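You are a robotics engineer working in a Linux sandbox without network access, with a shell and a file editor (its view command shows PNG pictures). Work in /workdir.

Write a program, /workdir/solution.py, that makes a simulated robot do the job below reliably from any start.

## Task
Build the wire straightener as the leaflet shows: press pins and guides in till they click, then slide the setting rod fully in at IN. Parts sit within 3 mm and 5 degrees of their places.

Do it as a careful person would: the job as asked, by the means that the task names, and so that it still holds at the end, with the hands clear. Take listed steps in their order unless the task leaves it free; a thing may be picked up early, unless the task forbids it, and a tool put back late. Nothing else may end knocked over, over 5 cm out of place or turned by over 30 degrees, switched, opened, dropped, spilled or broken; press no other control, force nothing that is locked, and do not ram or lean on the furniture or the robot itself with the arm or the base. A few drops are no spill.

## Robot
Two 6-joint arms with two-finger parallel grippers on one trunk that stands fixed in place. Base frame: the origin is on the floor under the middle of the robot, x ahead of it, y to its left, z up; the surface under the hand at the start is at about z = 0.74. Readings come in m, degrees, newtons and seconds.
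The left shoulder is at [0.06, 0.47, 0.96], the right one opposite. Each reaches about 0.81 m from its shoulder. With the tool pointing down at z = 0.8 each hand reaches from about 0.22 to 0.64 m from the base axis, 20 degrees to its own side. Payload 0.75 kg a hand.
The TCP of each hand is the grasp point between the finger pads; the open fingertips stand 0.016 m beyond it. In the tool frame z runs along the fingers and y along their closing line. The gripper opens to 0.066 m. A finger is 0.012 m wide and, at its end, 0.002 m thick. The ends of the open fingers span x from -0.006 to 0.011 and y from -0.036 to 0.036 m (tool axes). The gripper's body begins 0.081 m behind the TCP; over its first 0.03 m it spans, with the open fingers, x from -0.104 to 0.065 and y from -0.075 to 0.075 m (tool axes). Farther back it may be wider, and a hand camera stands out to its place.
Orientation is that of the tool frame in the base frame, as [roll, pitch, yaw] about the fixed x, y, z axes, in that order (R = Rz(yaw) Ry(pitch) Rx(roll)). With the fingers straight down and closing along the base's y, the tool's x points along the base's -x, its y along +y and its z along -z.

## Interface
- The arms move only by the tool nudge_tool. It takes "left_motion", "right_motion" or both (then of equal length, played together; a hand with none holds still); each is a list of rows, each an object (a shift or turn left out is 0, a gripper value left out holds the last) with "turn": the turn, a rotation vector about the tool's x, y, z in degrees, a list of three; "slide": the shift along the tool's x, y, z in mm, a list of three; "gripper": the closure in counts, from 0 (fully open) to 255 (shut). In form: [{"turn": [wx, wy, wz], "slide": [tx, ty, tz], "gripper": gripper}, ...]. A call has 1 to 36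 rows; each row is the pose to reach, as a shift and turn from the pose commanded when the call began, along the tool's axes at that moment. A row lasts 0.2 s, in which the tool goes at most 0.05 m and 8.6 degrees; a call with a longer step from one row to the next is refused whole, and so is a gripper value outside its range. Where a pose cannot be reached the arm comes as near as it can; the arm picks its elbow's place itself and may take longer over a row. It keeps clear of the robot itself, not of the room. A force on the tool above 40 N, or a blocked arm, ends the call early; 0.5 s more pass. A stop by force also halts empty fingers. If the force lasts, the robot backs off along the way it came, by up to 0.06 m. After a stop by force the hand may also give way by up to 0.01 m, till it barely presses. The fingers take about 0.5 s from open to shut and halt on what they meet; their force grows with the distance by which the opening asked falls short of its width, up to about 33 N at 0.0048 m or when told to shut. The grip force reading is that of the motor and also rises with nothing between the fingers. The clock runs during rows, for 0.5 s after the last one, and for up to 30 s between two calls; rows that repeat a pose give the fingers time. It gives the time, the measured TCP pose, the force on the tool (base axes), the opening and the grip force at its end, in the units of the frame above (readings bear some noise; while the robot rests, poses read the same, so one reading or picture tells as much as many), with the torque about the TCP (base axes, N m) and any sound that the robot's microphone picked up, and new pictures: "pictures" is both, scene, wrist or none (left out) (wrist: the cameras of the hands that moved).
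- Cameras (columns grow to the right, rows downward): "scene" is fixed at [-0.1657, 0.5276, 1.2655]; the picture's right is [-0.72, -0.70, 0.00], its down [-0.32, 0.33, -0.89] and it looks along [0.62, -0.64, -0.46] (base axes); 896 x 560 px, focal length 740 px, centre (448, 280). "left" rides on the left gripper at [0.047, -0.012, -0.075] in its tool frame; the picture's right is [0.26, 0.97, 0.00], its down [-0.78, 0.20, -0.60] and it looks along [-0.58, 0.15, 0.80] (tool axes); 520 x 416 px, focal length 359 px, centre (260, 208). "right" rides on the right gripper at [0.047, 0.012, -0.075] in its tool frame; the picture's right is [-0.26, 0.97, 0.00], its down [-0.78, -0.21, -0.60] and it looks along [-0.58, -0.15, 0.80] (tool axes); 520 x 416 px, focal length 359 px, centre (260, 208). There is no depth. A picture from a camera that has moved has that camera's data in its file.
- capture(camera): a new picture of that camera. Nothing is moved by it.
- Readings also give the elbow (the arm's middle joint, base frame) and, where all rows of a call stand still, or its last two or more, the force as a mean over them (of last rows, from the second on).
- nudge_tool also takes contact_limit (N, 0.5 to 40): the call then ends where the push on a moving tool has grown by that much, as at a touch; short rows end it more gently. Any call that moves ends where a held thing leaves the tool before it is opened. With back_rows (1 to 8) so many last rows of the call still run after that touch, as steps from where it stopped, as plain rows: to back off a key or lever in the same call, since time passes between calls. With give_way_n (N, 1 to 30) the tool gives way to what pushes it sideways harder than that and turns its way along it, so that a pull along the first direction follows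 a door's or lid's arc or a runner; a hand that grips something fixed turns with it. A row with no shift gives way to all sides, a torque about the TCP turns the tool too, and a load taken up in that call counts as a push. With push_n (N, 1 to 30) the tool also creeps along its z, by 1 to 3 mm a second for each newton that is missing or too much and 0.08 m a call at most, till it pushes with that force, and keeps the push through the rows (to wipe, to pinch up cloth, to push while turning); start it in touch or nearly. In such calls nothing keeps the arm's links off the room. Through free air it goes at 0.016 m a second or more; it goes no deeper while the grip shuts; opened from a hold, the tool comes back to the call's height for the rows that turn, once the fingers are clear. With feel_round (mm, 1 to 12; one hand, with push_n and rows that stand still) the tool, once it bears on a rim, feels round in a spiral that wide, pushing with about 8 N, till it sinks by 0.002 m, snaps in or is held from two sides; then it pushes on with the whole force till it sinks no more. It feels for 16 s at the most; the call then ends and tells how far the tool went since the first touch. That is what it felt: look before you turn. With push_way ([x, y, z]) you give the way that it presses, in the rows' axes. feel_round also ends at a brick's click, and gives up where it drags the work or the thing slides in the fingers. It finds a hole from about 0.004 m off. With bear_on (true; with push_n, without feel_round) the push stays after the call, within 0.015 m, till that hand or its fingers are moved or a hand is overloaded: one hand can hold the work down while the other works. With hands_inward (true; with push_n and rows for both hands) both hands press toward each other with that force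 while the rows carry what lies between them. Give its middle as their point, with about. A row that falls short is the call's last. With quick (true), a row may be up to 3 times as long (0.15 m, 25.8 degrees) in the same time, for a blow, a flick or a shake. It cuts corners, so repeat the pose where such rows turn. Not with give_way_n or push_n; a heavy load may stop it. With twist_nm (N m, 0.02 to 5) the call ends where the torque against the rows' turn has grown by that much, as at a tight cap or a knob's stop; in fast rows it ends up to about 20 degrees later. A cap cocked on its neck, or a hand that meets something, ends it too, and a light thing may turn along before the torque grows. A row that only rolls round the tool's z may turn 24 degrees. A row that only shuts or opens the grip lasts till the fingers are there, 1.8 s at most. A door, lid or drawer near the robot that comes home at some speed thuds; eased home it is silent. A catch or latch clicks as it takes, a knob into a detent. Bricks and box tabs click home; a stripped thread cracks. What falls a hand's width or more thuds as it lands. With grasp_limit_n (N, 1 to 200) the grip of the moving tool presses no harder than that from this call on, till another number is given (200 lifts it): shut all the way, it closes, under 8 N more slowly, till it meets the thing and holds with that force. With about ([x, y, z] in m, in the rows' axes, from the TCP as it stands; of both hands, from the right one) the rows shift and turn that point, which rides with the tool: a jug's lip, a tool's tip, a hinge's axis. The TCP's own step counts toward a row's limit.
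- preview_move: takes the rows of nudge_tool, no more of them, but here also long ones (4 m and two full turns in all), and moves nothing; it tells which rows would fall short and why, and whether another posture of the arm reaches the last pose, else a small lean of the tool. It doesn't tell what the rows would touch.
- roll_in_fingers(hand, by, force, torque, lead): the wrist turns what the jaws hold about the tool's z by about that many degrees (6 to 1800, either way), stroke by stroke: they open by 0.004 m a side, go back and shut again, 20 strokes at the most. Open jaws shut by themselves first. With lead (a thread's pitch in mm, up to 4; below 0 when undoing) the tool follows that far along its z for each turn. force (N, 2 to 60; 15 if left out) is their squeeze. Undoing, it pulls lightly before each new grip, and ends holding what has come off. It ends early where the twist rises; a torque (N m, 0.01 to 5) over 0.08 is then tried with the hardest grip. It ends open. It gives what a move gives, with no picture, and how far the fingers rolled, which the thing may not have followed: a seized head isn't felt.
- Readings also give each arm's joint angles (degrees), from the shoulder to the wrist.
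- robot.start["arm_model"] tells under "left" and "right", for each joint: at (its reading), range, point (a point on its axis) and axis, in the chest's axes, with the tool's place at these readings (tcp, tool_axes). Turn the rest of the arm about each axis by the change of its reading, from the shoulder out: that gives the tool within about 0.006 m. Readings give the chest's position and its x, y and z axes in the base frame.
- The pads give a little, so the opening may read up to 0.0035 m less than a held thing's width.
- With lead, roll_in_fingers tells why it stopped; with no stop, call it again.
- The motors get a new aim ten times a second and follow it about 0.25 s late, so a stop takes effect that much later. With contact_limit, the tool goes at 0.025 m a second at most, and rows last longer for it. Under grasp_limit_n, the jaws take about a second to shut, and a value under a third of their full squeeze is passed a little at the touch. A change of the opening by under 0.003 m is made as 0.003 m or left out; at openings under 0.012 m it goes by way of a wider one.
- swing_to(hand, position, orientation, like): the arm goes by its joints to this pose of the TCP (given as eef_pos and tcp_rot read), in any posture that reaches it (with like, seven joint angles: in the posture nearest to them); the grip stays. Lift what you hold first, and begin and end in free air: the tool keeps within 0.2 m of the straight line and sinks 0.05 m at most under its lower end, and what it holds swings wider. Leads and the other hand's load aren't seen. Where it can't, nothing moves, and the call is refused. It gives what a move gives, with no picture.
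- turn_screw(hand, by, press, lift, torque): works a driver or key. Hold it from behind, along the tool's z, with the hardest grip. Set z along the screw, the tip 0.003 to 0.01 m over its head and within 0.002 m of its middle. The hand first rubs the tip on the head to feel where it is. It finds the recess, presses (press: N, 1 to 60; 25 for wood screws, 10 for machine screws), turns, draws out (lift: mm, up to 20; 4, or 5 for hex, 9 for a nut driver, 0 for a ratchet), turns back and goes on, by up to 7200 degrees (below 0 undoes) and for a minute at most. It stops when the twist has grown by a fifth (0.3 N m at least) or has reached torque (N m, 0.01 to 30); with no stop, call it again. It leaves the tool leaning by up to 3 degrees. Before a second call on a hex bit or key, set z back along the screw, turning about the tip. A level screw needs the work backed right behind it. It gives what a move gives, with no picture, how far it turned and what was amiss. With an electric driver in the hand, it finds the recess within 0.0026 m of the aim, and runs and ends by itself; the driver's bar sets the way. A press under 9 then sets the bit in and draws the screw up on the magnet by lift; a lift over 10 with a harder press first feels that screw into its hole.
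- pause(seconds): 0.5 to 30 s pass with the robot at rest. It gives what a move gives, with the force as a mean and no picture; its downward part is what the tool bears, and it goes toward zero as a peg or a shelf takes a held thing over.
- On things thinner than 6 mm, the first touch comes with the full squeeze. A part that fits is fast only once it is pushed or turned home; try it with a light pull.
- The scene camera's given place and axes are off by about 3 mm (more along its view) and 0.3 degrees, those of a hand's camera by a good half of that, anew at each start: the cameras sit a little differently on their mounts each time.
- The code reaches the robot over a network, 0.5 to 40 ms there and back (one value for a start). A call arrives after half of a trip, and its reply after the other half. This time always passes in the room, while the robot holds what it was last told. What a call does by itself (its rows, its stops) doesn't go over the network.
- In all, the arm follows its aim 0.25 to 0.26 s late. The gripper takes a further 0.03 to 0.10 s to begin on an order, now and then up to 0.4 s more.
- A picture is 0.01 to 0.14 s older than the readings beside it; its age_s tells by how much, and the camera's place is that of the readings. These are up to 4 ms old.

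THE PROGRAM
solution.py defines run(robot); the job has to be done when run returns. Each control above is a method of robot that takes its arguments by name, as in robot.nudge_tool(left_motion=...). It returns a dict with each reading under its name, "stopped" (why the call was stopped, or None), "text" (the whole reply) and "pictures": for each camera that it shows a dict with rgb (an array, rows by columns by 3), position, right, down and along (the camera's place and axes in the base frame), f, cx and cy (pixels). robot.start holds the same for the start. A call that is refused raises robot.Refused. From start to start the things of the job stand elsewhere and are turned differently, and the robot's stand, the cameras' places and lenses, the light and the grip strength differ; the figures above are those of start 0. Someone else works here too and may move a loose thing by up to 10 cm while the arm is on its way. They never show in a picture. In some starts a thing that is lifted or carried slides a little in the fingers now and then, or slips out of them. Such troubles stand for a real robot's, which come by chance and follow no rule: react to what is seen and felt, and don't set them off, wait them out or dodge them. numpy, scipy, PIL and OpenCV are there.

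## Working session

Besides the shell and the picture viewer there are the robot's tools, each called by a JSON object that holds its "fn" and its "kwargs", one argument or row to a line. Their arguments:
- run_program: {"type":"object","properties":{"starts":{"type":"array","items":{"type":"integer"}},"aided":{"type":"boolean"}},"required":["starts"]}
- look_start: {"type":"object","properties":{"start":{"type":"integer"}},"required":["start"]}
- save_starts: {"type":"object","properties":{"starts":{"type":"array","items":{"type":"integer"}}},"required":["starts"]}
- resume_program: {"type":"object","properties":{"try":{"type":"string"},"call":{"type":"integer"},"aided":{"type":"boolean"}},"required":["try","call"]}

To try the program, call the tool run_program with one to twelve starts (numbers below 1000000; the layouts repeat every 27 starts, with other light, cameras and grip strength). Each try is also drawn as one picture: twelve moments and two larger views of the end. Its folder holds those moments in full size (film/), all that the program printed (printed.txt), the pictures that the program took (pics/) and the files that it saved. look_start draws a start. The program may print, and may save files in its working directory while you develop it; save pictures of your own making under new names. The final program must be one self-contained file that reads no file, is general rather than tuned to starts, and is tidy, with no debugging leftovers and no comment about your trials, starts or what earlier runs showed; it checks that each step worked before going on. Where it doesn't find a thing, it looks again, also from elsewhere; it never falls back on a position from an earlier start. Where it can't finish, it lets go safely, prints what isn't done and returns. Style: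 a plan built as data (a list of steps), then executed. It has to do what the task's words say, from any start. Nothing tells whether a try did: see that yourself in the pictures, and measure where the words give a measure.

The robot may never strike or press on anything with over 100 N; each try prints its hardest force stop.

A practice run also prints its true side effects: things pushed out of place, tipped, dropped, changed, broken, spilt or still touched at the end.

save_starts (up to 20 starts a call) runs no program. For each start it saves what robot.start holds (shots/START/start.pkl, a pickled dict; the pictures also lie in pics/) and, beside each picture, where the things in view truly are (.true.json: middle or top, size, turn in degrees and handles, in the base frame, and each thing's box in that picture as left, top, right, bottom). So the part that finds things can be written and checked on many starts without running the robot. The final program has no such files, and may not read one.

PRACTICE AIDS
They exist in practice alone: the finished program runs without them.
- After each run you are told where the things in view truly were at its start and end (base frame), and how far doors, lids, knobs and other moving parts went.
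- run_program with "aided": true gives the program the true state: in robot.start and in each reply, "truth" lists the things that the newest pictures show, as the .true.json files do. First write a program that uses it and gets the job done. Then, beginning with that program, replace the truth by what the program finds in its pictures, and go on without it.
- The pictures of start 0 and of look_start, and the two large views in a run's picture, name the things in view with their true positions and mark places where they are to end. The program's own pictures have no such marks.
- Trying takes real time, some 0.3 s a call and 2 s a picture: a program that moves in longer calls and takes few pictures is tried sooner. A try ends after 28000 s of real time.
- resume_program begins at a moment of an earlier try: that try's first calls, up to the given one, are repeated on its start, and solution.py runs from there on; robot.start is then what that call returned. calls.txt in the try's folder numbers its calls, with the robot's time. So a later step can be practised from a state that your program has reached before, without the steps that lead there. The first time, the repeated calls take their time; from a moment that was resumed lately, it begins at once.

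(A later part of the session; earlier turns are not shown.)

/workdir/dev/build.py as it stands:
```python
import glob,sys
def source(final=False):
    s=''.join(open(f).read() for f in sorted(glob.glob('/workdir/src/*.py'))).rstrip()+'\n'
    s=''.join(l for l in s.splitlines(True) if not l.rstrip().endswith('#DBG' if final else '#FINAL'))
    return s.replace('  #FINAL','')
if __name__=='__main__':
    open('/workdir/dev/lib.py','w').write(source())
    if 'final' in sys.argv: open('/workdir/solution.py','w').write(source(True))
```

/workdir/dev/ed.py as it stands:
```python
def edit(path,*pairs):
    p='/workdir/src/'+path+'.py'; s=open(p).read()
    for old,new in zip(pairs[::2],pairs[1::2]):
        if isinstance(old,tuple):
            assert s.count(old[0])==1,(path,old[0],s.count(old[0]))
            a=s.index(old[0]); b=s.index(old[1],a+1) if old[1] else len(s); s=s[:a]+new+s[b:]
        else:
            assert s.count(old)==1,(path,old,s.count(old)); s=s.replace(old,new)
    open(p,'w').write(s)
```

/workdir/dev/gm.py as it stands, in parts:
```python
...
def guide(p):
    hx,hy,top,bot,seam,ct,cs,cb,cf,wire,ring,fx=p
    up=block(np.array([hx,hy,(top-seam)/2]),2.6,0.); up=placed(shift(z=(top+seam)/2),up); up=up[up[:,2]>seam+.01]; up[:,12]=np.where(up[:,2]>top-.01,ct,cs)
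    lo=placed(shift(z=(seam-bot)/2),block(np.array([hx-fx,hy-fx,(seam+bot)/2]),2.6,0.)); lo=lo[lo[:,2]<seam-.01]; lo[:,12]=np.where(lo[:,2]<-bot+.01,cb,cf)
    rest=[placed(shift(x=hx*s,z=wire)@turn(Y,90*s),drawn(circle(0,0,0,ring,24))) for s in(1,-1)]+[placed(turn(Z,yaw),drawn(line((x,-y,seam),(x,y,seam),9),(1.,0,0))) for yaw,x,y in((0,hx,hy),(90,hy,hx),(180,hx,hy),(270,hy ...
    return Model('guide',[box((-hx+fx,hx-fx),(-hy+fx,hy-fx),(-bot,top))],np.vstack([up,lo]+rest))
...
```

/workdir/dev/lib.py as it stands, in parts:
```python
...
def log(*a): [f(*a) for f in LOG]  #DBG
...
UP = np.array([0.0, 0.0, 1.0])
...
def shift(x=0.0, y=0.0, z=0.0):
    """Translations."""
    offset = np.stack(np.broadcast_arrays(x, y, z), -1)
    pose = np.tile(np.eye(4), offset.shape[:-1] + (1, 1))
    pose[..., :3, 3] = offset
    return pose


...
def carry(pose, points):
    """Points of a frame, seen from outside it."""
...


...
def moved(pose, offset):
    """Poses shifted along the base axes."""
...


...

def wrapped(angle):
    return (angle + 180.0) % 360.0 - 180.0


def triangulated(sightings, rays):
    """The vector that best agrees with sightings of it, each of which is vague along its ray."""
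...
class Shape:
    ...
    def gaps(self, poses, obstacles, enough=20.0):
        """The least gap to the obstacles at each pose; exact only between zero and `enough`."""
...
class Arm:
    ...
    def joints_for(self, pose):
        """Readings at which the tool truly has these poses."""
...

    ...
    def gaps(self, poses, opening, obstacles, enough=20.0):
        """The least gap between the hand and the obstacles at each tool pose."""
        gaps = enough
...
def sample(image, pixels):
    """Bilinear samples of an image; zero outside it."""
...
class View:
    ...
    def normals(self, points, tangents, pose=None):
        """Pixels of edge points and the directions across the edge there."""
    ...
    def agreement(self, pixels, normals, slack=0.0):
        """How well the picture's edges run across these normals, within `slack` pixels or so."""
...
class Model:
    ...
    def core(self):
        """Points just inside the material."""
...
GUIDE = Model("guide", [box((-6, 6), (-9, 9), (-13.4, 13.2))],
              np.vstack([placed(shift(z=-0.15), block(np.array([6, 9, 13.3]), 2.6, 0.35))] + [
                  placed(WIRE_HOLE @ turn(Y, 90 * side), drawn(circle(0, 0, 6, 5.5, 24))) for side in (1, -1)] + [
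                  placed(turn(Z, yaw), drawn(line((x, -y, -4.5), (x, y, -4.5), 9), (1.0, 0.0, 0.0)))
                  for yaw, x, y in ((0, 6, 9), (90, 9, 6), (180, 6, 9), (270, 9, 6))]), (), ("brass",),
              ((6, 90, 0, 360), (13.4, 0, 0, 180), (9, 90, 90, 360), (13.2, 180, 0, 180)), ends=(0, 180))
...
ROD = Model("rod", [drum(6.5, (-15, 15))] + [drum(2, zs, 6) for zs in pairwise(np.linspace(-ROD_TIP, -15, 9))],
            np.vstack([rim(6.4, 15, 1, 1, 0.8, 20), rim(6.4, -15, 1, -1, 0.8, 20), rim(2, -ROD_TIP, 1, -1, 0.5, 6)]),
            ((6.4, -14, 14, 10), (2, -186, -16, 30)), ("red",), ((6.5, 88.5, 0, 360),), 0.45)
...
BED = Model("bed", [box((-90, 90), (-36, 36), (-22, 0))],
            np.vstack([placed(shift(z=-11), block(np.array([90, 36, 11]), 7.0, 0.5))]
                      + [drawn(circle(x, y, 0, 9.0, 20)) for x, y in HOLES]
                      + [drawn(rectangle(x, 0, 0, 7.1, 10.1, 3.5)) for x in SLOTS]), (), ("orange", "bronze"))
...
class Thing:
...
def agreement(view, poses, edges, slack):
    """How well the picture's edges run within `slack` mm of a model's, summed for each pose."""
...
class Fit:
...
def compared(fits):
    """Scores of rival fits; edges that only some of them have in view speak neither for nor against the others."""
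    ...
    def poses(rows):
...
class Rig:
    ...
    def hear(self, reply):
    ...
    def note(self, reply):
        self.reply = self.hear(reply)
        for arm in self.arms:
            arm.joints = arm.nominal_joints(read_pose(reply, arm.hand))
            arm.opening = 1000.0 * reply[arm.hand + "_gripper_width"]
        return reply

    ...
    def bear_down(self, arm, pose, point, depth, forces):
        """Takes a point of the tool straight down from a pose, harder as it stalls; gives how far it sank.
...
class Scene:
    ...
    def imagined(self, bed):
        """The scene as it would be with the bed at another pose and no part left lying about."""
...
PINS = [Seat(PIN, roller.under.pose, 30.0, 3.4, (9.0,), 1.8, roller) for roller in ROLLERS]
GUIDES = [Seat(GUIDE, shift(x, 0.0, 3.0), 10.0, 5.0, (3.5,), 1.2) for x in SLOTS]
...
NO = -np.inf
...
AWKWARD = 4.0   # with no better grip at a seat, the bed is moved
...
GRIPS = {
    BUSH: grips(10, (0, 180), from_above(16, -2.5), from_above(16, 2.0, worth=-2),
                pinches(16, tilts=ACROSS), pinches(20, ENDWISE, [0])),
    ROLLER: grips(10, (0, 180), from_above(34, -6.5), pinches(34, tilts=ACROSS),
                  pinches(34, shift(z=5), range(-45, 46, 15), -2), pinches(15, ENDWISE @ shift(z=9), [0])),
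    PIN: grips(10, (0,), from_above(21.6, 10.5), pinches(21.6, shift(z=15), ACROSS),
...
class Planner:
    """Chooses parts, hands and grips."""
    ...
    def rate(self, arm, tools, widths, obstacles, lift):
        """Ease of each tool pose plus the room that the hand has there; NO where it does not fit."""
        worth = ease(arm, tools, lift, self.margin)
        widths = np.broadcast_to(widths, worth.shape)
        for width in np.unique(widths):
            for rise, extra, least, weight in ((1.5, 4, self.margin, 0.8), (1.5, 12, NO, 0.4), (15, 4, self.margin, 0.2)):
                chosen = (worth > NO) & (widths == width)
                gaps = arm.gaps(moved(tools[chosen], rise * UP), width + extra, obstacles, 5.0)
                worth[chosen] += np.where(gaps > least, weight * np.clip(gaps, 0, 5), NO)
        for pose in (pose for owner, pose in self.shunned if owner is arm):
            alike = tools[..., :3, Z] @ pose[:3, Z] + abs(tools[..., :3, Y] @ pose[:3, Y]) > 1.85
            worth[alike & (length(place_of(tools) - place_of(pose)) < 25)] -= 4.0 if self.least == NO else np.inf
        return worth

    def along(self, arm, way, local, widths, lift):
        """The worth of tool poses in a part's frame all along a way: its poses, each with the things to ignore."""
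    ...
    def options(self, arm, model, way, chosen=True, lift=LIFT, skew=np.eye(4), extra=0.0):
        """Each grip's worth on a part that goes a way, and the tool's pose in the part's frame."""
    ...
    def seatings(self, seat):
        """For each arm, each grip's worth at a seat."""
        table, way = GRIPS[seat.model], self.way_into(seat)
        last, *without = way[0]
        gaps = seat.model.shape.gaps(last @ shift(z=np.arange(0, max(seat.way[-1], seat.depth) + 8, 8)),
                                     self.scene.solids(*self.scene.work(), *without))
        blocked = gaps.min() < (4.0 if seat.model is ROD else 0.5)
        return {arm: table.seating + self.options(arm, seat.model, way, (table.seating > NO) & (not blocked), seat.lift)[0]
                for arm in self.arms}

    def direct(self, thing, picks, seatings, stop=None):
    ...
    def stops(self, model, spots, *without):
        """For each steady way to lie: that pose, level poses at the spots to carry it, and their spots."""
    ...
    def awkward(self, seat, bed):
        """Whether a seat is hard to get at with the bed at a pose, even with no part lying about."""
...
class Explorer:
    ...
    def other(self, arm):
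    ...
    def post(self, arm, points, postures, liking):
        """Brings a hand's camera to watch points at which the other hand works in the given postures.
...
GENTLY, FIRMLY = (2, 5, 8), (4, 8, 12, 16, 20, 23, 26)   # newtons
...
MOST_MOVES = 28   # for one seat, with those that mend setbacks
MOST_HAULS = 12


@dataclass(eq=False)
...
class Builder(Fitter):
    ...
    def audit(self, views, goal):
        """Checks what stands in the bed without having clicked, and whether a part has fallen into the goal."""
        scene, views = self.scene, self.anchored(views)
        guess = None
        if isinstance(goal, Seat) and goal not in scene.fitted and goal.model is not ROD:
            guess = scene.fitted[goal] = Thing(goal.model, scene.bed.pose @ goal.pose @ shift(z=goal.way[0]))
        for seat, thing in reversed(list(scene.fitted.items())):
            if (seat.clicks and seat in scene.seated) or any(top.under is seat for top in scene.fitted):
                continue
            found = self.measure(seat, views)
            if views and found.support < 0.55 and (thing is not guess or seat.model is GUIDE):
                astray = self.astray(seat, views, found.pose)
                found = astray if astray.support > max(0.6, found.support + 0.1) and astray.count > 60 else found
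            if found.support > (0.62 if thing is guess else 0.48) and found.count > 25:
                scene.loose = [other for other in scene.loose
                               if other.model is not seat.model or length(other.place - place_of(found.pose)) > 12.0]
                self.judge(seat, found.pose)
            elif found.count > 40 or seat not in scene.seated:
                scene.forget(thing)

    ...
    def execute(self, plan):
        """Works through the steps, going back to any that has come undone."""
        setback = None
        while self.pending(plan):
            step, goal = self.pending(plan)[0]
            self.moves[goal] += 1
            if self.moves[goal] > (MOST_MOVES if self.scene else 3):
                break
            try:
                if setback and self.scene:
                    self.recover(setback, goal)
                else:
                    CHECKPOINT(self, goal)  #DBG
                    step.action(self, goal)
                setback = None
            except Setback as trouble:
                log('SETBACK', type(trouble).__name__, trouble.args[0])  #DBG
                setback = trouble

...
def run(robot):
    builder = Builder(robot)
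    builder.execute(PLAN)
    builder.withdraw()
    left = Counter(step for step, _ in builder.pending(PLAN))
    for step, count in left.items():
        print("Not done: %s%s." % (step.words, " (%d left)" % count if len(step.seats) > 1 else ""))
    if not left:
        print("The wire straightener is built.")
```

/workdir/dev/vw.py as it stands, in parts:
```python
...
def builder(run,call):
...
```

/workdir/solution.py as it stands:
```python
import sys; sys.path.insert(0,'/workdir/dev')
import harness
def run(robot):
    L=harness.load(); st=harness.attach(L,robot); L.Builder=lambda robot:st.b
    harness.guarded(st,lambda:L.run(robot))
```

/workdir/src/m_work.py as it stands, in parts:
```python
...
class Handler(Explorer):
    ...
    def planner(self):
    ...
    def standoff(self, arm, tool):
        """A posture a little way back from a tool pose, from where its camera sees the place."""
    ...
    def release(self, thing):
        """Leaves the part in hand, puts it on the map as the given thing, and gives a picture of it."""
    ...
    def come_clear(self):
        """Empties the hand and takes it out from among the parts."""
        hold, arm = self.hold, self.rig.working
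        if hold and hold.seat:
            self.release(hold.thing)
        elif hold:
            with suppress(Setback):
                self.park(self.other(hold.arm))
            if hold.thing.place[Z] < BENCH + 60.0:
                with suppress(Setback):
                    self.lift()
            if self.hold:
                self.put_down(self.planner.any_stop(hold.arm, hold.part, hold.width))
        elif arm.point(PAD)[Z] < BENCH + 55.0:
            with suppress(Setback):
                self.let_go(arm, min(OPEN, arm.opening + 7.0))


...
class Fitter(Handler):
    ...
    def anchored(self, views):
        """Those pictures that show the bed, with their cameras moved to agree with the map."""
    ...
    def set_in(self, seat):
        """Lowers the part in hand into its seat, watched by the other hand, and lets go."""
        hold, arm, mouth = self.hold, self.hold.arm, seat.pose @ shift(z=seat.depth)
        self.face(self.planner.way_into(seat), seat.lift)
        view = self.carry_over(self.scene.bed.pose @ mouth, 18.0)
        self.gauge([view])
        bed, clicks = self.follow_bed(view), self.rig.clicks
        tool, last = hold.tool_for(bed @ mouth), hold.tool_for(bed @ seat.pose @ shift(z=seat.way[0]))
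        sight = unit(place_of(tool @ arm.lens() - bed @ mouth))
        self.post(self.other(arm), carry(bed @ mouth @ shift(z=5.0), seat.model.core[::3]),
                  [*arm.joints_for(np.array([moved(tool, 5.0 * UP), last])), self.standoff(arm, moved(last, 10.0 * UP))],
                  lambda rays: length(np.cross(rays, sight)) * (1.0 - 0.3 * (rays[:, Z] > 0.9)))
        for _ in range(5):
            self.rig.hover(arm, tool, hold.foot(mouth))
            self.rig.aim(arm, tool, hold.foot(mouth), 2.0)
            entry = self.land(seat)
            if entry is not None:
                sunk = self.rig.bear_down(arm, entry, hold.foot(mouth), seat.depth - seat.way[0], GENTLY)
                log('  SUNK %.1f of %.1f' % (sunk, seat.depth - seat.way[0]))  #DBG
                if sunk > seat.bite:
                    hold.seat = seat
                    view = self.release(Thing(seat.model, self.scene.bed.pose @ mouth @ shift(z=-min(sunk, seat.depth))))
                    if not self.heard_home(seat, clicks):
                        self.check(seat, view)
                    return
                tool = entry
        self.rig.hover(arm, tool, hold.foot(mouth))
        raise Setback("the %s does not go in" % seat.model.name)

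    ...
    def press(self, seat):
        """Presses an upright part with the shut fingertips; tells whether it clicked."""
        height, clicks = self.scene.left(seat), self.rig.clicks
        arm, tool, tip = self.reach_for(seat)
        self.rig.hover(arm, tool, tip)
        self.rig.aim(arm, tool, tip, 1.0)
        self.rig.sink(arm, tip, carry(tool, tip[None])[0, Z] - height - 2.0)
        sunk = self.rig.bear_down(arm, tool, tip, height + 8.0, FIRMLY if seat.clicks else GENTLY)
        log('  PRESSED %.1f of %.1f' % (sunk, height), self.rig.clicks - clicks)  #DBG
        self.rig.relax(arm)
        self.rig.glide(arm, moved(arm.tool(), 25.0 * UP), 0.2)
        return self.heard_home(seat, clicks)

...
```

```bash
cd /workdir; cat src/d_calib.py src/e_models.py
```

```text
# ------------------------------------------------------------------ calibration

TRAY_TOP = BENCH + 16.0
TRAY_SIZES = ((150.0, 66.0), (124.0, 66.0))
PIN_SOCKETS = [(62.0 * i, 33.0 * j) for i, j in ((0.5, 1), (-0.5, 1), (-1.5, 1), (-0.5, -1), (-1.5, -1))]
TRAY_MARKS = (
    np.vstack([circle(60 * i, 33 * j, 0, 19.23 if (i % 2 == 0) == (j > 0) else 10.18, 24)
               for i in range(-2, 3) for j in (-1, 1)]),
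    np.vstack([circle(x, y, 0, 13.2, 24) for x, y in PIN_SOCKETS]
              + [rectangle(62 * i, 33 * j, 0, 11.3, 8.25, 4) for i, j in ((1.5, 1), (0.5, -1))]))


def find_trays(views):
    """Places (x, y, yaw) of the two kit trays from their marks, or None."""
    plan = Plan((200.0, 750.0), (-560.0, 560.0), 2.5, 170.0)
    plane = plan.points(TRAY_TOP)
    lines = np.max([sample(view.marks, view.project(plane)) for view in views], 0)
    lines = blur(np.minimum(lines, 0.4), 1.0)
    lines -= blur(lines, 3.5)
    matches = [plan.match(lines, marks[::2], np.arange(-40.0, 40.1, 2.0)) for marks in TRAY_MARKS]
    if min(score for score, _ in matches) < 0.015:
        return None
    return np.array([place for _, place in matches])


class Calibration:
    """Fits joint zeros, arm feet, camera mounts and tray places to sightings of the marks."""

    SPREAD = np.concatenate([ERROR_SPREAD, ERROR_SPREAD, [3, 3, 3, 0.3, 0.3, 0.3], [4, 4, 2] * 2])

    def __init__(self, arms, scene_pose, trays):
        self.arms, self.given_scene, self.rough_trays = arms, scene_pose, trays
        self.values = np.zeros(len(self.SPREAD))
        self.covariance = np.diag(self.SPREAD ** 2.0)
        self.sightings = {}

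    def tray_poses(self, values=None):
        values = self.values if values is None else values
        places = self.rough_trays + values[..., 42:].reshape(values.shape[:-1] + (2, 3))
        return flat_pose(places[..., 0], places[..., 1], TRAY_TOP, places[..., 2])

    def scene_pose(self, values=None):
        return self.given_scene @ twist((self.values if values is None else values)[..., 36:42])

    def camera(self, view, values):
        if view.arm is None:
            return self.scene_pose(values)
        first = 18 * self.arms.index(view.arm)
        return view.arm.camera(view.joints, values[..., first:first + 18])

    def mark_points(self, values):
        trays = self.tray_poses(values)
        pairs = [posed(trays[..., k, :, :], marks) for k, marks in enumerate(TRAY_MARKS)]
        return tuple(np.concatenate(arrays, -2) for arrays in zip(*pairs))

    def sight(self, view, values, reach):
        """The marks found within `reach` pixels of where these values put them."""
        pixels, normals = view.normals(*self.mark_points(values), self.camera(view, values))
        offsets = np.arange(-reach, reach + 0.1, 0.5)
        profiles = sample(view.marks, pixels[:, None] + offsets[:, None] * normals[:, None])
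        offset, height = crest(cv2.GaussianBlur(profiles, (7, 1), 1.5), offsets)
        found = height > 0.15
        return found, (pixels + offset[:, None] * normals)[found], normals[found]

    def misfit(self, sightings, values):
        points = self.mark_points(values)[0]
        return np.concatenate([
            ((view.project(points[..., found, :], self.camera(view, values)) - pixels) * normals).sum(-1)
            for view, (found, pixels, normals) in sightings.items()], -1)

    def add(self, view):
        """Finds the marks in a new picture, within what is still uncertain, and refits."""
        root = 2.0 * np.linalg.cholesky(self.covariance)
        draws = np.random.default_rng(0).normal(size=(1500, len(self.values))) * 0.6
        draws[:300] *= np.linspace(0, 1, 300)[:, None]
        guesses = self.values + draws @ root.T
        points = self.mark_points(self.values)[0][::2]
        scores = sample(blur(view.marks, 3.0), view.project(points, self.camera(view, guesses))).sum(1)
        best, sighting = 40, None
        for draw in draws[np.argsort(-scores)[:4]]:
            for reach in (10, 6, 3, 2.5):
                seen = {view: self.sight(view, self.values + root @ draw, reach)}
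                draw, _, misfit = solve(lambda rows: self.misfit(seen, self.values + rows @ root.T),
                                        np.ones(len(draw)), draw, reach / 5, 2)
            if (abs(misfit) < 0.5).sum() > best:
                best, sighting = (abs(misfit) < 0.5).sum(), seen
                start = self.values + root @ draw
        if sighting is not None:
            self.sightings.update(sighting)
            self.refit(start, 2)
        return sighting is not None

    def refit(self, start, rounds):
        self.values, self.covariance, misfit = solve(
            lambda rows: self.misfit(self.sightings, rows), self.SPREAD, start, 0.5, rounds)
        for k, arm in enumerate(self.arms):
            arm.errors = self.values[18 * k:18 * k + 18]
        return misfit

    def polish(self, views):
        """Sights all pictures anew with the fitted values and gives them their true poses."""
        self.sightings = {view: self.sight(view, self.values, 2.5) for view in views}
        misfit = self.refit(self.values, 4)
        for view in views:
            view.pose = self.camera(view, self.values)
        return np.median(abs(misfit))



# ------------------------------------------------------------------ the things on the bench

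def edged(edges, first, second, chamfer=0.0):
    """Edges with the normals of the two faces that meet there and the width of their chamfer."""
    columns = [np.broadcast_to(column, (len(edges), 3)) for column in (first, second)]
    return np.hstack([edges, *columns, np.full((len(edges), 1), chamfer)])


def rim(radius, z, side, end, chamfer=0.0, count=24):
    """A round edge between a wall (facing out: 1, in: -1) and an end (up: 1, down: -1)."""
    edges = circle(0, 0, z, radius, count)
    return edged(edges, side * edges[:, :3] * [1, 1, 0] / radius, end * UP, chamfer)


def drawn(edges, normal=UP):
    """Edges that lie within one face."""
    return edged(edges, normal, normal)


def block(half, step, chamfer=0.0):
    """The twelve edges of a block about the origin."""
    axes, edges = np.eye(3), []
    for k in range(3):
        along, count = axes[k] * (half[k] - chamfer), max(2, round(2 * half[k] / step))
        for i, j in zip(*combinations((1, -1), (1, -1))):
            first, second = i * axes[k - 1], j * axes[k - 2]
            middle = (first + second) * half
            edges.append(edged(line(middle - along, middle + along, count), first, second, chamfer))
    return np.vstack(edges)


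def placed(pose, edges):
    result = edges.copy()
    result[:, :3] = carry(pose, edges[:, :3])
    result[:, 3:12] = (edges[:, 3:12].reshape(-1, 3) @ pose[:3, :3].T).reshape(-1, 9)
    return result


@dataclass(eq=False)
class Model:
    """What a kind of thing looks like and what room it takes."""
    name: str
    solids: list
    edges: np.ndarray
    barrels: tuple = ()   # radius, two heights and point count of each round wall about z
    paints: tuple = ()
    rests: tuple = ()     # ways to lie on a level top: height, tilt, roll, and the yaw that repeats it
    support: float = 0.5  # from which a fit to it counts
    bore: tuple = ()      # radius and half length of a bore along z
    ends: tuple = (0,)    # turns about x that change little of its looks

    @cached_property
    def shape(self):
        return Shape(np.vstack([solid.corners for solid in self.solids]), self.solids)

    @cached_property
    def core(self):
        """Points just inside the material."""
        return (self.edges[:, :3] - 1.5 * (self.edges[:, 6:9] + self.edges[:, 9:12]))[::3]

    @cached_property
    def leanings(self):
        """Ways to lean on something, given like the rests."""
        tilts = {"pin": (35, 50, 65, 95, 110, 125, 145), "guide": range(22, 180, 22), "rod": (82, 94, 100)}
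        return [(-carry(turn(Y, tilt) @ turn(Z, roll), self.shape.points)[:, Z].min(), tilt, roll, 360)
                for tilt in tilts.get(self.name, (15, 30, 45, 60, 75))
                for roll in ((0, 45, 90, 135) if self.name == "guide" else (0,))]

    def outline(self, eye):
        """Points and tangents of the edges that an eye in the model's frame sees."""
        corners, tangents, first, second = (self.edges[:, k:k + 3] for k in (0, 3, 6, 9))
        chamfer, rays = self.edges[:, 12], unit(eye - corners)
        on_first, on_second = (rays * first).sum(-1), (rays * second).sum(-1)
        on_chamfer = 0.7 * (on_first + on_second)
        single = chamfer * on_chamfer < 0.004 * length(eye - corners)
        middle = np.where((on_first > 0) & (on_second > 0), 0.5, (on_first > 0) == (on_chamfer > 0))
        edges = []
        for share, chosen in ((middle[:, None], single & (np.maximum(on_first, on_second) > 0.12)),
                              (0.0, ~single), (1.0, ~single)):
            points = corners - chamfer[:, None] * (share * first + (1 - share) * second)
            edges.append(np.hstack([points, tangents, corners])[chosen])
        for radius, low, high, count in self.barrels:
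            if length(eye[:2]) > radius + 0.2 * abs(eye[Z]):
                for side in (1, -1):
                    angle = np.arctan2(eye[Y], eye[X]) + side * np.arccos(radius / length(eye[:2]))
                    x, y = radius * np.cos(angle), radius * np.sin(angle)
                    contour = line((x, y, low), (x, y, high), count)
                    edges.append(np.hstack([contour, contour[:, :3]]))
        edges = np.vstack(edges)
        for solid in self.solids:
            edges = edges[~solid.hides(eye, edges[:, 6:], -0.3)]
        return np.vstack([edges[:, :6], self.far_rim(eye)]) if self.bore else edges[:, :6]

    def far_rim(self, eye):
        """What the eye sees of the bore's far end by looking through it."""
        radius, half = self.bore
        far = circle(0, 0, -np.sign(eye[Z]) * half, radius, 20)
        near = far[:, :3] + (eye - far[:, :3]) * 2 * half / (abs(eye[Z]) + half)
        return far[length(near[:, :2]) < radius - 0.4]


def blocks(name, extents, step):
    """A model made of boxes."""
    edges = [placed(shift(*np.mean(extent, 1)), block(np.diff(extent)[:, 0] / 2, step)) for extent in extents]
    return Model(name, [box(*extent) for extent in extents], np.vstack(edges))


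BUSH = Model("bush", [drum(8, (-10, 10))],
             np.vstack([rim(radius, 10 * end, side, end, chamfer, count) for end in (1, -1)
                        for radius, side, chamfer, count in ((8, 1, 0.75, 24), (5.15, -1, 0.7, 16))]),
             ((8, -9, 9, 8),), ("bronze", "orange"), ((10, 0, 0, 1), (8, 90, 0, 180)), 0.55, (5.15, 9.3))
ROLLER = Model("roller", [drum(17, (-7.5, 7.5), 24)],
               np.vstack([rim(radius, 7.5 * end, side, end, chamfer, count) for end in (1, -1)
                          for radius, side, chamfer, count in ((17, 1, 0.45, 36), (8.2, -1, 0.75, 20))]),
               ((17, 4, 7, 2), (17, -7, -4, 2)), ("plain",), ((7.5, 0, 0, 1), (17, 90, 0, 180)), 0.6, (8.2, 6.75))
PIN = Model("pin", [drum(11, (10, 20)), drum(5, (-20, 10), 10)],
            np.vstack([rim(10.8, 20, 1, 1, 0.6, 28), rim(10.8, 10, 1, -1, 0.5, 28), rim(5, -20, 1, -1, 1.0, 12)]),
            ((10.8, 10.5, 19, 4), (5, -16, 9, 11)), ("plain",), ((8.8, 79, 0, 360), (8, 0, 0, 1), (20, 180, 0, 1)))
WIRE_HOLE = shift(z=4.5)
GUIDE = Model("guide", [box((-6, 6), (-9, 9), (-13.4, 13.2))],
              np.vstack([placed(shift(z=-0.15), block(np.array([6, 9, 13.3]), 2.6, 0.35))] + [
                  placed(WIRE_HOLE @ turn(Y, 90 * side), drawn(circle(0, 0, 6, 5.5, 24))) for side in (1, -1)] + [
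                  placed(turn(Z, yaw), drawn(line((x, -y, -4.5), (x, y, -4.5), 9), (1.0, 0.0, 0.0)))
                  for yaw, x, y in ((0, 6, 9), (90, 9, 6), (180, 6, 9), (270, 9, 6))]), (), ("brass",),
              ((6, 90, 0, 360), (13.4, 0, 0, 180), (9, 90, 90, 360), (13.2, 180, 0, 180)), ends=(0, 180))
GUIDE_FOOT = lattice([0], (-5, 0, 5), (-8, -11))
ROD_TIP = 193.0
ROD = Model("rod", [drum(6.5, (-15, 15))] + [drum(2, zs, 6) for zs in pairwise(np.linspace(-ROD_TIP, -15, 9))],
            np.vstack([rim(6.4, 15, 1, 1, 0.8, 20), rim(6.4, -15, 1, -1, 0.8, 20), rim(2, -ROD_TIP, 1, -1, 0.5, 6)]),
            ((6.4, -14, 14, 10), (2, -186, -16, 30)), ("red",), ((6.5, 88.5, 0, 360),), 0.45)

ROW = 17.25
HOLES = [(-50.0, ROW), (-25.0, -ROW), (0.0, ROW), (25.0, -ROW), (50.0, ROW)]
SLOTS = (-79.0, 79.0)
BED_TOP = BENCH + 22.0
BED = Model("bed", [box((-90, 90), (-36, 36), (-22, 0))],
            np.vstack([placed(shift(z=-11), block(np.array([90, 36, 11]), 7.0, 0.5))]
                      + [drawn(circle(x, y, 0, 9.0, 20)) for x, y in HOLES]
                      + [drawn(rectangle(x, 0, 0, 7.1, 10.1, 3.5)) for x in SLOTS]), (), ("orange", "bronze"))
TRAYS = [blocks("tray", [((-x, x), (-y, y), (-16, 0))], 10.0) for x, y in TRAY_SIZES]
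STAND = blocks("stand", [((-72, 72), (-24, 24), (0, 8)), ((53, 62), (-12, 12), (8, 32)),
                         ((-62, -53), (-12, 12), (8, 32))], 5.0)
STAND.paints = ("blue",)

# The bench from its near left corner, with the next station's tray, parts and leaflet.
STATION = blocks("station", [((50, 350), (-785, -653), (0, 16))], 14.0)
STATION.edges = np.vstack([STATION.edges, drawn(line((0, 0, 0), (420, 0, 0), 30)),
                           drawn(line((0, 0, 0), (0, -700, 0), 45))])
STATION.solids += [box((0, 900), (-1500, 0), (-200, 0)), box((58, 342), (-1100, -663), (16, 48)),
                   box((295, 350), (-778, -728), (16, 155)), box((385, 600), (-1200, -685), (0, 270))]
LEAFLET = Model("leaflet",
                [Solid([[x, y, z] for y in (-210, 210) for x, z in ((0, 0), (0, 4.5), (146, 262.5), (200, 0))])],
                placed(shift(z=4.5) @ turn(Y, 29.5), drawn(np.vstack(
                    [line((0, -210, 0), (0, 210, 0), 30)]
                    + [line((0, y, 0), (0, y, 150), 20) for y in (-210, 210)]), (-1.0, 0.0, 0.0))))


@dataclass(eq=False)
class Thing:
    model: Model
    pose: np.ndarray

    @property
    def place(self):
        return place_of(self.pose)

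    @property
    def solids(self):
        return [solid.at(self.pose) for solid in self.model.solids]


@dataclass
class Assembly:
    """Things that stand fixed to each other and are fitted to pictures as one."""
    members: list

    def outline(self, eye):
        solids = [(thing, solid) for thing in self.members for solid in thing.solids]
        edges = []
        for thing in self.members:
            own = np.hstack(posed(thing.pose, thing.model.outline(carry(invert(thing.pose), eye[None])[0])))
            for owner, solid in solids:
                if owner is not thing:
                    own = own[~solid.hides(eye, own[:, :3], -0.3)]
            edges.append(own)
        return np.vstack(edges)


def sighted(model, pose, view, others):
    """The model's edges that a view shows, in the model's frame."""
    edges = model.outline(carry(invert(pose), view.eye[None])[0])
    return edges[view.shows(carry(pose, edges[:, :3]), others)]


def agreement(view, poses, edges, slack):
    """How well the picture's edges run within `slack` mm of a model's, summed for each pose."""
    scale = view.focal / length(view.eye - place_of(poses[0]))
    return view.agreement(*view.normals(*posed(poses, edges)), slack * scale).sum(-1)


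@dataclass
class Fit:
    pose: np.ndarray
    support: float   # the share of the edges in view that were found
    count: int       # how many edge points were in view

    @property
    def merit(self):
        return (self.support - 0.3) * np.sqrt(self.count)


def compared(fits):
    """Scores of rival fits; edges that only some of them have in view speak neither for nor against the others."""
    supports, counts = np.array([(found.support, found.count) for found in fits]).T
    return (supports - 0.5) * counts / max(counts.max(), 1)


def fit(model, pose, views, spread, others=(), axes=None, draws=0):
    """The pose near a given one at which the model's edges lie on those of the pictures.

    `spread` tells how far the pose may be off, along and about `axes` (the base axes if left out).
    """
    pivot = shift(*place_of(pose))
    if axes is not None:
        pivot[:3, :3] = axes[:3, :3]
    spread = np.maximum(spread, 1e-3)
    known = {}

    def poses(rows):
        return pivot @ twist(rows) @ invert(pivot) @ pose

    def edges_at(x):
        if not known or abs((x - known["at"]) * [1, 1, 1, 0.5, 0.5, 0.5]).max() > 1.5:
            edges = {view: sighted(model, poses(x), view, others) for view in views}
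            known.update(at=x, edges={view: seen for view, seen in edges.items() if len(seen) >= 6})
        return known["edges"]

    def misfit(rows):
        moves = poses(rows)
        return np.concatenate([((view.project(carry(moves, points)) - pixels) * normals).sum(-1)
                               for view, points, pixels, normals in matches], -1)

    starts = np.zeros((1, 6))
    edges = edges_at(starts[0])
    if not edges:
        return Fit(pose, 0.0, 0)
    if draws:
        noise = np.random.default_rng(0).normal(size=(draws, 6))
        noise[0] = 0.0
        for narrowing, kept in ((1.0, 6), (0.35, 4), (0.12, 2)):
            guesses = (starts[:, None] + narrowing * spread * noise[:draws // len(starts)]).reshape(-1, 6)
            scores = sum(agreement(view, poses(guesses), seen[::1 + len(seen) // 50], 0.5 * narrowing * spread[:3].max())
                         for view, seen in edges.items())
            starts = guesses[np.argsort(-scores)[:kept]]
            edges = edges_at(starts[0]) or edges
    best = Fit(pose, 0.0, 0)
    for x in starts:
        for reach in (4.0, 2.5, 1.5):
            edges = edges_at(x)
            matches = []
            for view, seen in edges.items():
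                pixels, normals = view.normals(*posed(poses(x), seen))
                offset, clarity = view.edge_search(pixels, normals, reach)
                found = clarity > 0.25
                matches.append((view, seen[found, :3], (pixels + offset[:, None] * normals)[found], normals[found]))
            if not matches:
                break
            x, _, left = solve(misfit, spread, x, 0.3 + reach / 4, 2)
        else:
            count = sum(map(len, edges.values()))
            support = np.exp(-0.5 * left ** 2).sum() / count
            if support > best.support:
                best = Fit(poses(x), support, count)
    return best


def fit_part(model, pose, views, spread, others=(), axes=None, draws=0):
    """Like `fit`; a guide whose hole is in view is also tried end for end, about its middle and about that hole."""
    def merit(found):
        foot = carry(found.pose, GUIDE_FOOT)
        paints = [paint for view in views for paint in view.paint_at(foot)[view.shows(foot, others)] if paint]
        brass = (paints.count(PAINT_NUMBERS["brass"]) + 1) / (len(paints) + 2)
        return found.merit + 3.0 * brass + 0.6 * found.pose[Z, Z]   # it seldom stands on its head

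    found = fit(model, pose, views, spread, others, axes, draws)
    if model is GUIDE and any(abs(unit(view.eye - place_of(pose)) @ found.pose[:3, X]) > 0.3 for view in views):
        flipped = max((fit(model, found.pose @ pivot @ turn(X, 180) @ invert(pivot), views, spread, others, axes)
                       for pivot in (np.eye(4), WIRE_HOLE)), key=merit)
        return flipped if merit(flipped) > merit(found) + 0.5 else found
    return found
```

```bash
cd /workdir; grep -l Traceback runs/0{18,19,2}*/log.txt 2>/dev/null; cd dev; python - <<'E'
from ed import edit
import re,glob
edit('z_run',
'''        """Checks what stands in the bed without having clicked, and whether a part has fallen into the goal."""
        scene, views = self.scene, self.anchored(views)
        guess = None
''','''        """Checks what stands in the bed, unless its click has held, and whether a part has fallen into the goal."""
        scene, views = self.scene, self.anchored(views)
        held = self.rig.clicks >= sum(seat.clicks for seat in scene.seated)
        certain, guess = scene.seated & set(PINS + GUIDES * held), None
''',
'''            if (seat.clicks and seat in scene.seated) or any(top.under is seat for top in scene.fitted):''',
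'''            if seat in certain or any(top.under is seat for top in scene.fitted):''',
'''            except Setback as trouble:''','''            except TROUBLES as trouble:''',
'''            with suppress(Setback):
                if self.scene:''','''            with suppress(*TROUBLES):
                if self.scene:''',
'''MOST_HAULS = 12
''','''MOST_HAULS = 12
TROUBLES = Setback, ValueError   # the latter from a fit or a posture that has no solution
''',
'''    if not left:
        print("The wire straightener is built.")''',
'''    if not left:
        print("The wire straightener is built; %d of its %d pins and guides were heard to click."
              % (builder.rig.clicks, len(PINS + GUIDES)))''')
for f in glob.glob('../src/*.py'):
    s=open(f).read(); t=re.sub(r'\bPlan\b','Grid',s)
    if f.endswith(('h_find.py','d_calib.py')): t=re.sub(r'\bplan\b(?=[ .])','grid',t)
    t='\n\n'*(not f.endswith('a_geometry.py'))+t.strip('\n')+'\n'
    if t!=s: open(f,'w').write(t)
E
cd ..; grep -n "grid\b\|Grid" src/*.py | cut -c1-150; python dev/build.py final; awk 'length>120{print FILENAME":"FNR": "length": "$0}' solution.py
```

```text
src/a_geometry.py:134:    return [grid.ravel() for grid in np.meshgrid(*ranges, indexing="ij")]
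src/c_view.py:111:        rows, columns = np.mgrid[4:self.size[1]:8, 4:self.size[0]:8]
src/c_view.py:147:class Grid:
src/c_view.py:148:    """A level grid over the bench, with a border so that patterns may reach past its ends."""
src/d_calib.py:17:    grid = Grid((200.0, 750.0), (-560.0, 560.0), 2.5, 170.0)
src/d_calib.py:18:    plane = grid.points(TRAY_TOP)
src/d_calib.py:22:    matches = [grid.match(lines, marks[::2], np.arange(-40.0, 40.1, 2.0)) for marks in TRAY_MARKS]
src/h_find.py:155:        grid = Grid(self.middle[X] + np.array([-170, 170]), self.middle[Y] + np.array([-260, 260]), 4.0, 110.0)
src/h_find.py:157:        points = grid.points(z + corners[:, Z].max())
src/h_find.py:165:        _, (x, y, yaw) = grid.match(share, np.vstack([inside, around]), np.arange(0.0, 180.0, 3.0), weights)
src/h_find.py:212:        grid = Grid(middle[X] + np.array([-1, 1]) * min(reach, 280), middle[Y] + np.array([-reach, reach]), 3.0, 0)
src/h_find.py:213:        self.floor = grid.points(0.0)
solution.py:373: 122:         """Which postures lie within the joints' ranges, and keep the hand off the forearm and the wrist off the trunk."""
solution.py:384: 123:         return np.concatenate([carry(fore, np.outer([0.4, 0.7, 1.0], self.fore * UP)), carry(tool, -140.0 * UP[None])], -2)
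solution.py:532: 121:         tones = sample(self.tones, places + 0.5 * normals[:, None]) - sample(self.tones, places - 0.5 * normals[:, None])
solution.py:970: 121:             scores = sum(agreement(view, poses(guesses), seen[::1 + len(seen) // 50], 0.5 * narrowing * spread[:3].max())
solution.py:1206: 121:         """Draws something heavy along level poses, pulling harder while it trails; tells whether it came all the way."""
solution.py:1790: 122:             for rise, extra, least, weight in ((1.5, 4, self.margin, 0.8), (1.5, 12, NO, 0.4), (15, 4, self.margin, 0.2)):
solution.py:1842: 123:         return {arm: table.seating + self.options(arm, seat.model, way, (table.seating > NO) & (not blocked), seat.lift)[0]
solution.py:1881: 121:         """Which poses leave a part clear of other things, with all of it over one top and away from the bench's edge."""
solution.py:2001: 121:         lying, turns = [places @ rest for rest, places, _ in self.stops(part.model, spots)], GRIPS[part.model].symmetries
solution.py:2515: 127:             at_home = height < seat.leeway and tilt < min(9.0, 300.0 / seat.depth) and (self.presses[thing] or not seat.clicks)
solution.py:2559: 121:         scores = np.convolve(np.pad(compared(own) + compared(seen), 1, constant_values=-1.0), [0.25, 0.5, 0.25], "valid")
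solution.py:2605: 121:                   [*arm.joints_for(np.array([moved(tool, 5.0 * UP), last])), self.standoff(arm, moved(last, 10.0 * UP))],
solution.py:2615: 121:                     view = self.release(Thing(seat.model, self.scene.bed.pose @ mouth @ shift(z=-min(sunk, seat.depth))))
solution.py:2624: 126:         """Brings shut fingertips near a part in its seat; gives the arm, its pose at the touch and the point that touches."""
solution.py:2648: 121:         """Pushes the rod the last of its way with the shut fingertips, so that its tip is free to find the far guide."""
solution.py:2711: 125:         """Slides the rod in hand between the rollers, with a new run where it sticks, and lets go short of the far guide."""
solution.py:2783: 123:         if seat.model in (GUIDE, ROD) and self.moves[BED] < MOST_HAULS and self.planner.awkward(seat, self.scene.bed.pose):
solution.py:2820: 126:         due = [seat for seat in seats if seat in self.tugged or (self.rig.clicks < len(seats) and self.moves[step, seat] < 2)]
```

```bash
cd /workdir/dev; python - <<'E'
from ed import edit
edit('b_arm',
'"""Which postures lie within the joints\' ranges, and keep the hand off the forearm and the wrist off the trunk."""',
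'"""Which postures are in range, and keep the hand off the forearm and the wrist off the trunk."""',
'''        return np.concatenate([carry(fore, np.outer([0.4, 0.7, 1.0], self.fore * UP)), carry(tool, -140.0 * UP[None])], -2)''',
'''        return np.concatenate([carry(fore, np.outer([0.4, 0.7, 1.0], self.fore * UP)),
                               carry(tool, -140.0 * UP[None])], -2)''')
edit('c_view',
'''        tones = sample(self.tones, places + 0.5 * normals[:, None]) - sample(self.tones, places - 0.5 * normals[:, None])
''','''        across = 0.5 * normals[:, None]
        tones = sample(self.tones, places + across) - sample(self.tones, places - across)
''')
edit('e_models',
'''            scores = sum(agreement(view, poses(guesses), seen[::1 + len(seen) // 50], 0.5 * narrowing * spread[:3].max())
''','''            slack = 0.5 * narrowing * spread[:3].max()
            scores = sum(agreement(view, poses(guesses), seen[::1 + len(seen) // 50], slack)
''')
edit('f_motion','pulling harder while it trails; tells whether it came all the way."""','pulling harder while it trails; tells whether it came along."""')
edit('i_grips',
'''        widths = np.broadcast_to(widths, worth.shape)
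        for width in np.unique(widths):
            for rise, extra, least, weight in ((1.5, 4, self.margin, 0.8), (1.5, 12, NO, 0.4), (15, 4, self.margin, 0.2)):
''','''        widths = np.broadcast_to(widths, worth.shape)
        tests = (1.5, 4, self.margin, 0.8), (1.5, 12, NO, 0.4), (15, 4, self.margin, 0.2)
        for width in np.unique(widths):
            for rise, extra, least, weight in tests:
''',
'''        blocked = gaps.min() < (4.0 if seat.model is ROD else 0.5)
        return {arm: table.seating + self.options(arm, seat.model, way, (table.seating > NO) & (not blocked), seat.lift)[0]
                for arm in self.arms}
''','''        blocked = gaps.min() < (4.0 if seat.model is ROD else 0.5)
        chosen = (table.seating > NO) & (not blocked)
        return {arm: table.seating + self.options(arm, seat.model, way, chosen, seat.lift)[0] for arm in self.arms}
''',
'with all of it over one top and away from the bench\'s edge."""','all over one top and away from the bench\'s edge."""',
'''        lying, turns = [places @ rest for rest, places, _ in self.stops(part.model, spots)], GRIPS[part.model].symmetries
        as_held = moved(as_held, spots)
''','''        lying = [places @ rest for rest, places, _ in self.stops(part.model, spots)]
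        as_held, turns = moved(as_held, spots), GRIPS[part.model].symmetries
''')
edit('m_work',
'''            at_home = height < seat.leeway and tilt < min(9.0, 300.0 / seat.depth) and (self.presses[thing] or not seat.clicks)
''','''            level = height < seat.leeway and tilt < min(9.0, 300.0 / seat.depth)
            at_home = level and (self.presses[thing] or not seat.clicks)
''',
'''        scores = np.convolve(np.pad(compared(own) + compared(seen), 1, constant_values=-1.0), [0.25, 0.5, 0.25], "valid")
''','''        scores = np.pad(compared(own) + compared(seen), 1, constant_values=-1.0)
        scores = np.convolve(scores, [0.25, 0.5, 0.25], "valid")
''',
'''        self.post(self.other(arm), carry(bed @ mouth @ shift(z=5.0), seat.model.core[::3]),
                  [*arm.joints_for(np.array([moved(tool, 5.0 * UP), last])), self.standoff(arm, moved(last, 10.0 * UP))],
''','''        postures = [*arm.joints_for(np.array([moved(tool, 5.0 * UP), last])),
                    self.standoff(arm, moved(last, 10.0 * UP))]
        self.post(self.other(arm), carry(bed @ mouth @ shift(z=5.0), seat.model.core[::3]), postures,
''',
'''                    view = self.release(Thing(seat.model, self.scene.bed.pose @ mouth @ shift(z=-min(sunk, seat.depth))))
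''','''                    pose = self.scene.bed.pose @ mouth @ shift(z=-min(sunk, seat.depth))
                    view = self.release(Thing(seat.model, pose))
''',
'"""Brings shut fingertips near a part in its seat; gives the arm, its pose at the touch and the point that touches."""',
'"""Brings shut fingertips near a part in its seat; gives the arm, and its pose and point of touch."""',
'"""Pushes the rod the last of its way with the shut fingertips, so that its tip is free to find the far guide."""',
'"""Pushes the rod home with the shut fingertips, which leaves its tip free to find the far guide."""',
'"""Slides the rod in hand between the rollers, with a new run where it sticks, and lets go short of the far guide."""',
'"""Slides the rod in hand between the rollers, anew where it sticks, and lets go short of the far guide."""')
edit('z_run',
'''        if seat.model in (GUIDE, ROD) and self.moves[BED] < MOST_HAULS and self.planner.awkward(seat, self.scene.bed.pose):
''','''        may_haul = seat.model in (GUIDE, ROD) and self.moves[BED] < MOST_HAULS
        if may_haul and self.planner.awkward(seat, self.scene.bed.pose):
''',
'''        due = [seat for seat in seats if seat in self.tugged or (self.rig.clicks < len(seats) and self.moves[step, seat] < 2)]
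''','''        short = self.rig.clicks < len(seats)
        due = [seat for seat in seats if seat in self.tugged or (short and self.moves[step, seat] < 2)]
''')
E
cd ..; python dev/build.py final; awk 'length>120{print FILENAME":"FNR": "length": "$0}' solution.py; wc solution.py; python - <<'E'
import ast,builtins,re,symtable,collections
src=open('/workdir/solution.py').read(); tree=ast.parse(src)
names=collections.Counter(n.id for n in ast.walk(tree) if isinstance(n,ast.Name) and isinstance(n.ctx,ast.Load))
attrs=collections.Counter(n.attr for n in ast.walk(tree) if isinstance(n,ast.Attribute) and isinstance(n.ctx,ast.Load))
top=symtable.symtable(src,'s','exec')
G={s.get_name() for s in top.get_symbols() if s.is_assigned() or s.is_imported()}
print('unused globals',[g for g in G if not names[g]])
def walk(t):
    for s in t.get_symbols():
        if s.is_global() and s.get_name() not in G and not hasattr(builtins,s.get_name()): print('UNDEFINED',t.get_name(),s.get_name())
    for c in t.get_children(): walk(c)
walk(top)
for c in [n for n in tree.body if isinstance(n,ast.ClassDef)]:
    for f in c.body:
        if isinstance(f,ast.FunctionDef) and not attrs[f.name] and not f.name.startswith('__'): print('unused method',c.name,f.name)
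for f in ast.walk(tree):
    if isinstance(f,ast.FunctionDef):
        st={n.id for n in ast.walk(f) if isinstance(n,ast.Name) and isinstance(n.ctx,ast.Store)}|{a.arg for a in f.args.args}
        ld={n.id for n in ast.walk(f) if isinstance(n,ast.Name) and isinstance(n.ctx,ast.Load)}
        if st-ld-{'_','self'}: print('unused local',f.name,st-ld-{'_','self'})
sa={n.attr for n in ast.walk(tree) if isinstance(n,ast.Attribute) and isinstance(n.ctx,ast.Store)}
print('attrs never read',[a for a in sa if not attrs[a]])
print([l for l in src.splitlines() if re.search(r'DBG|FINAL|\blog\(.*\'|open\(|pickle|trial|start ?\d',l)])
print('blank runs',len(re.findall(r'\n\n\n\n',src)),'trailing',len(re.findall(r' +\n',src)))
E
```

```text
  2958  17467 147698 solution.py
unused globals ['run', 'wrapped']
unused local find_furniture {'score'}
unused local press {'sunk'}
attrs never read ['reply']
['        trial = Planner(self.arms, self.scene.imagined(bed))', '        trial.shunned = self.shunned', '        return max(worth.max() for worth in trial.seatings(seat).values()) < AWKWARD']
blank runs 0 trailing 0
```

```bash
cd /workdir/dev; grep -l "wrapped" *.py | head; python - <<'E'
from ed import edit
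edit('a_geometry','''def wrapped(angle):
    return (angle + 180.0) % 360.0 - 180.0


''','')
edit('f_motion','''        self.reply = self.hear(reply)
''','''        self.hear(reply)
        self.reply = reply  #DBG
''')
edit('m_work','''        sunk = self.rig.bear_down(arm, tool, tip, height + 8.0, FIRMLY if seat.clicks else GENTLY)
        log('  PRESSED %.1f of %.1f' % (sunk, height), self.rig.clicks - clicks)  #DBG
''','''        self.rig.bear_down(arm, tool, tip, height + 8.0, FIRMLY if seat.clicks else GENTLY)
        log('  PRESSED %.1f' % height, self.rig.clicks - clicks)  #DBG
''')
edit('i_grips','''        trial = Planner(self.arms, self.scene.imagined(bed))
        trial.shunned = self.shunned
        return max(worth.max() for worth in trial.seatings(seat).values()) < AWKWARD''','''        there = Planner(self.arms, self.scene.imagined(bed))
        there.shunned = self.shunned
        return max(worth.max() for worth in there.seatings(seat).values()) < AWKWARD''')
E
cd ..; python dev/build.py final; export OMP_NUM_THREADS=1; python -W error -c "
import solution; print(len(solution.PLAN))"; grep -n "wrapped\|\.reply" solution.py; cp -r src old/v24; cp solution.py old/v24/solution_final.py; sed -n '/^class Builder/,$p' solution.py | sed -n '1,60p'
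```

```text
lib.py
9
class Builder(Fitter):
    """Works through the steps and mends what goes wrong."""

    def __init__(self, robot):
        super().__init__(robot)
        self.done = set()        # the finished steps among those without seats
        self.moves = Counter()   # made for each seat, for each step without seats, and with the bed
        self.tugged = set()      # the seats of pins that have drawn the bed since they were last pressed

    def prepare(self, step):
        self.survey()
        self.done.add(step)

    def make_room(self, step):
        move = self.planner.clearing()
        if move:
            self.make(move)
        else:
            self.done.add(step)

    def make(self, move):
        """Picks a part up; tells whether it is still in hand and bound for the bed."""
        self.pick(move)
        if move.stop is not None:
            self.put_down(move.stop)
        return move.stop is None

    def fetch(self, seat):
        """Makes one move toward a seat; tells whether its part is in hand now."""
        may_haul = seat.model in (GUIDE, ROD) and self.moves[BED] < MOST_HAULS
        if may_haul and self.planner.awkward(seat, self.scene.bed.pose):
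            stretch = self.planner.haul()
            if stretch:
                self.haul(*stretch)
                return False
        return self.make(self.planner.plan(seat))

    def haul(self, move, beds):
        """Draws the bed over the bench by a part that stands in it."""
        self.moves[BED] += 1
        arm = self.grasp(move, lambda thing, view: self.follow_bed(view)).arm
        grip = invert(self.scene.bed.pose) @ arm.tool()
        self.tugged = {PINS[0], PINS[-1]}
        came = self.rig.drag(arm, beds @ grip, PAD)
        self.scene.move_bed(arm.tool() @ invert(grip))
        self.let_go(arm, self.opening_for(arm, arm.tool(), move.width, move.thing))
        if not came:
            raise Setback("the bed does not follow the hand")
        self.find_bed()

    def stand_in(self, seat):
        """One move for an upright part; one that will not be pressed home is taken out again."""
        thing = self.scene.fitted.get(seat)
        if thing is None:
            if self.fetch(seat):
                self.set_in(seat)
                self.park(self.other(self.rig.working))
        elif self.presses[thing] >= 3:
            self.scene.forget(thing)
            self.scene.loose.append(thing)
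```

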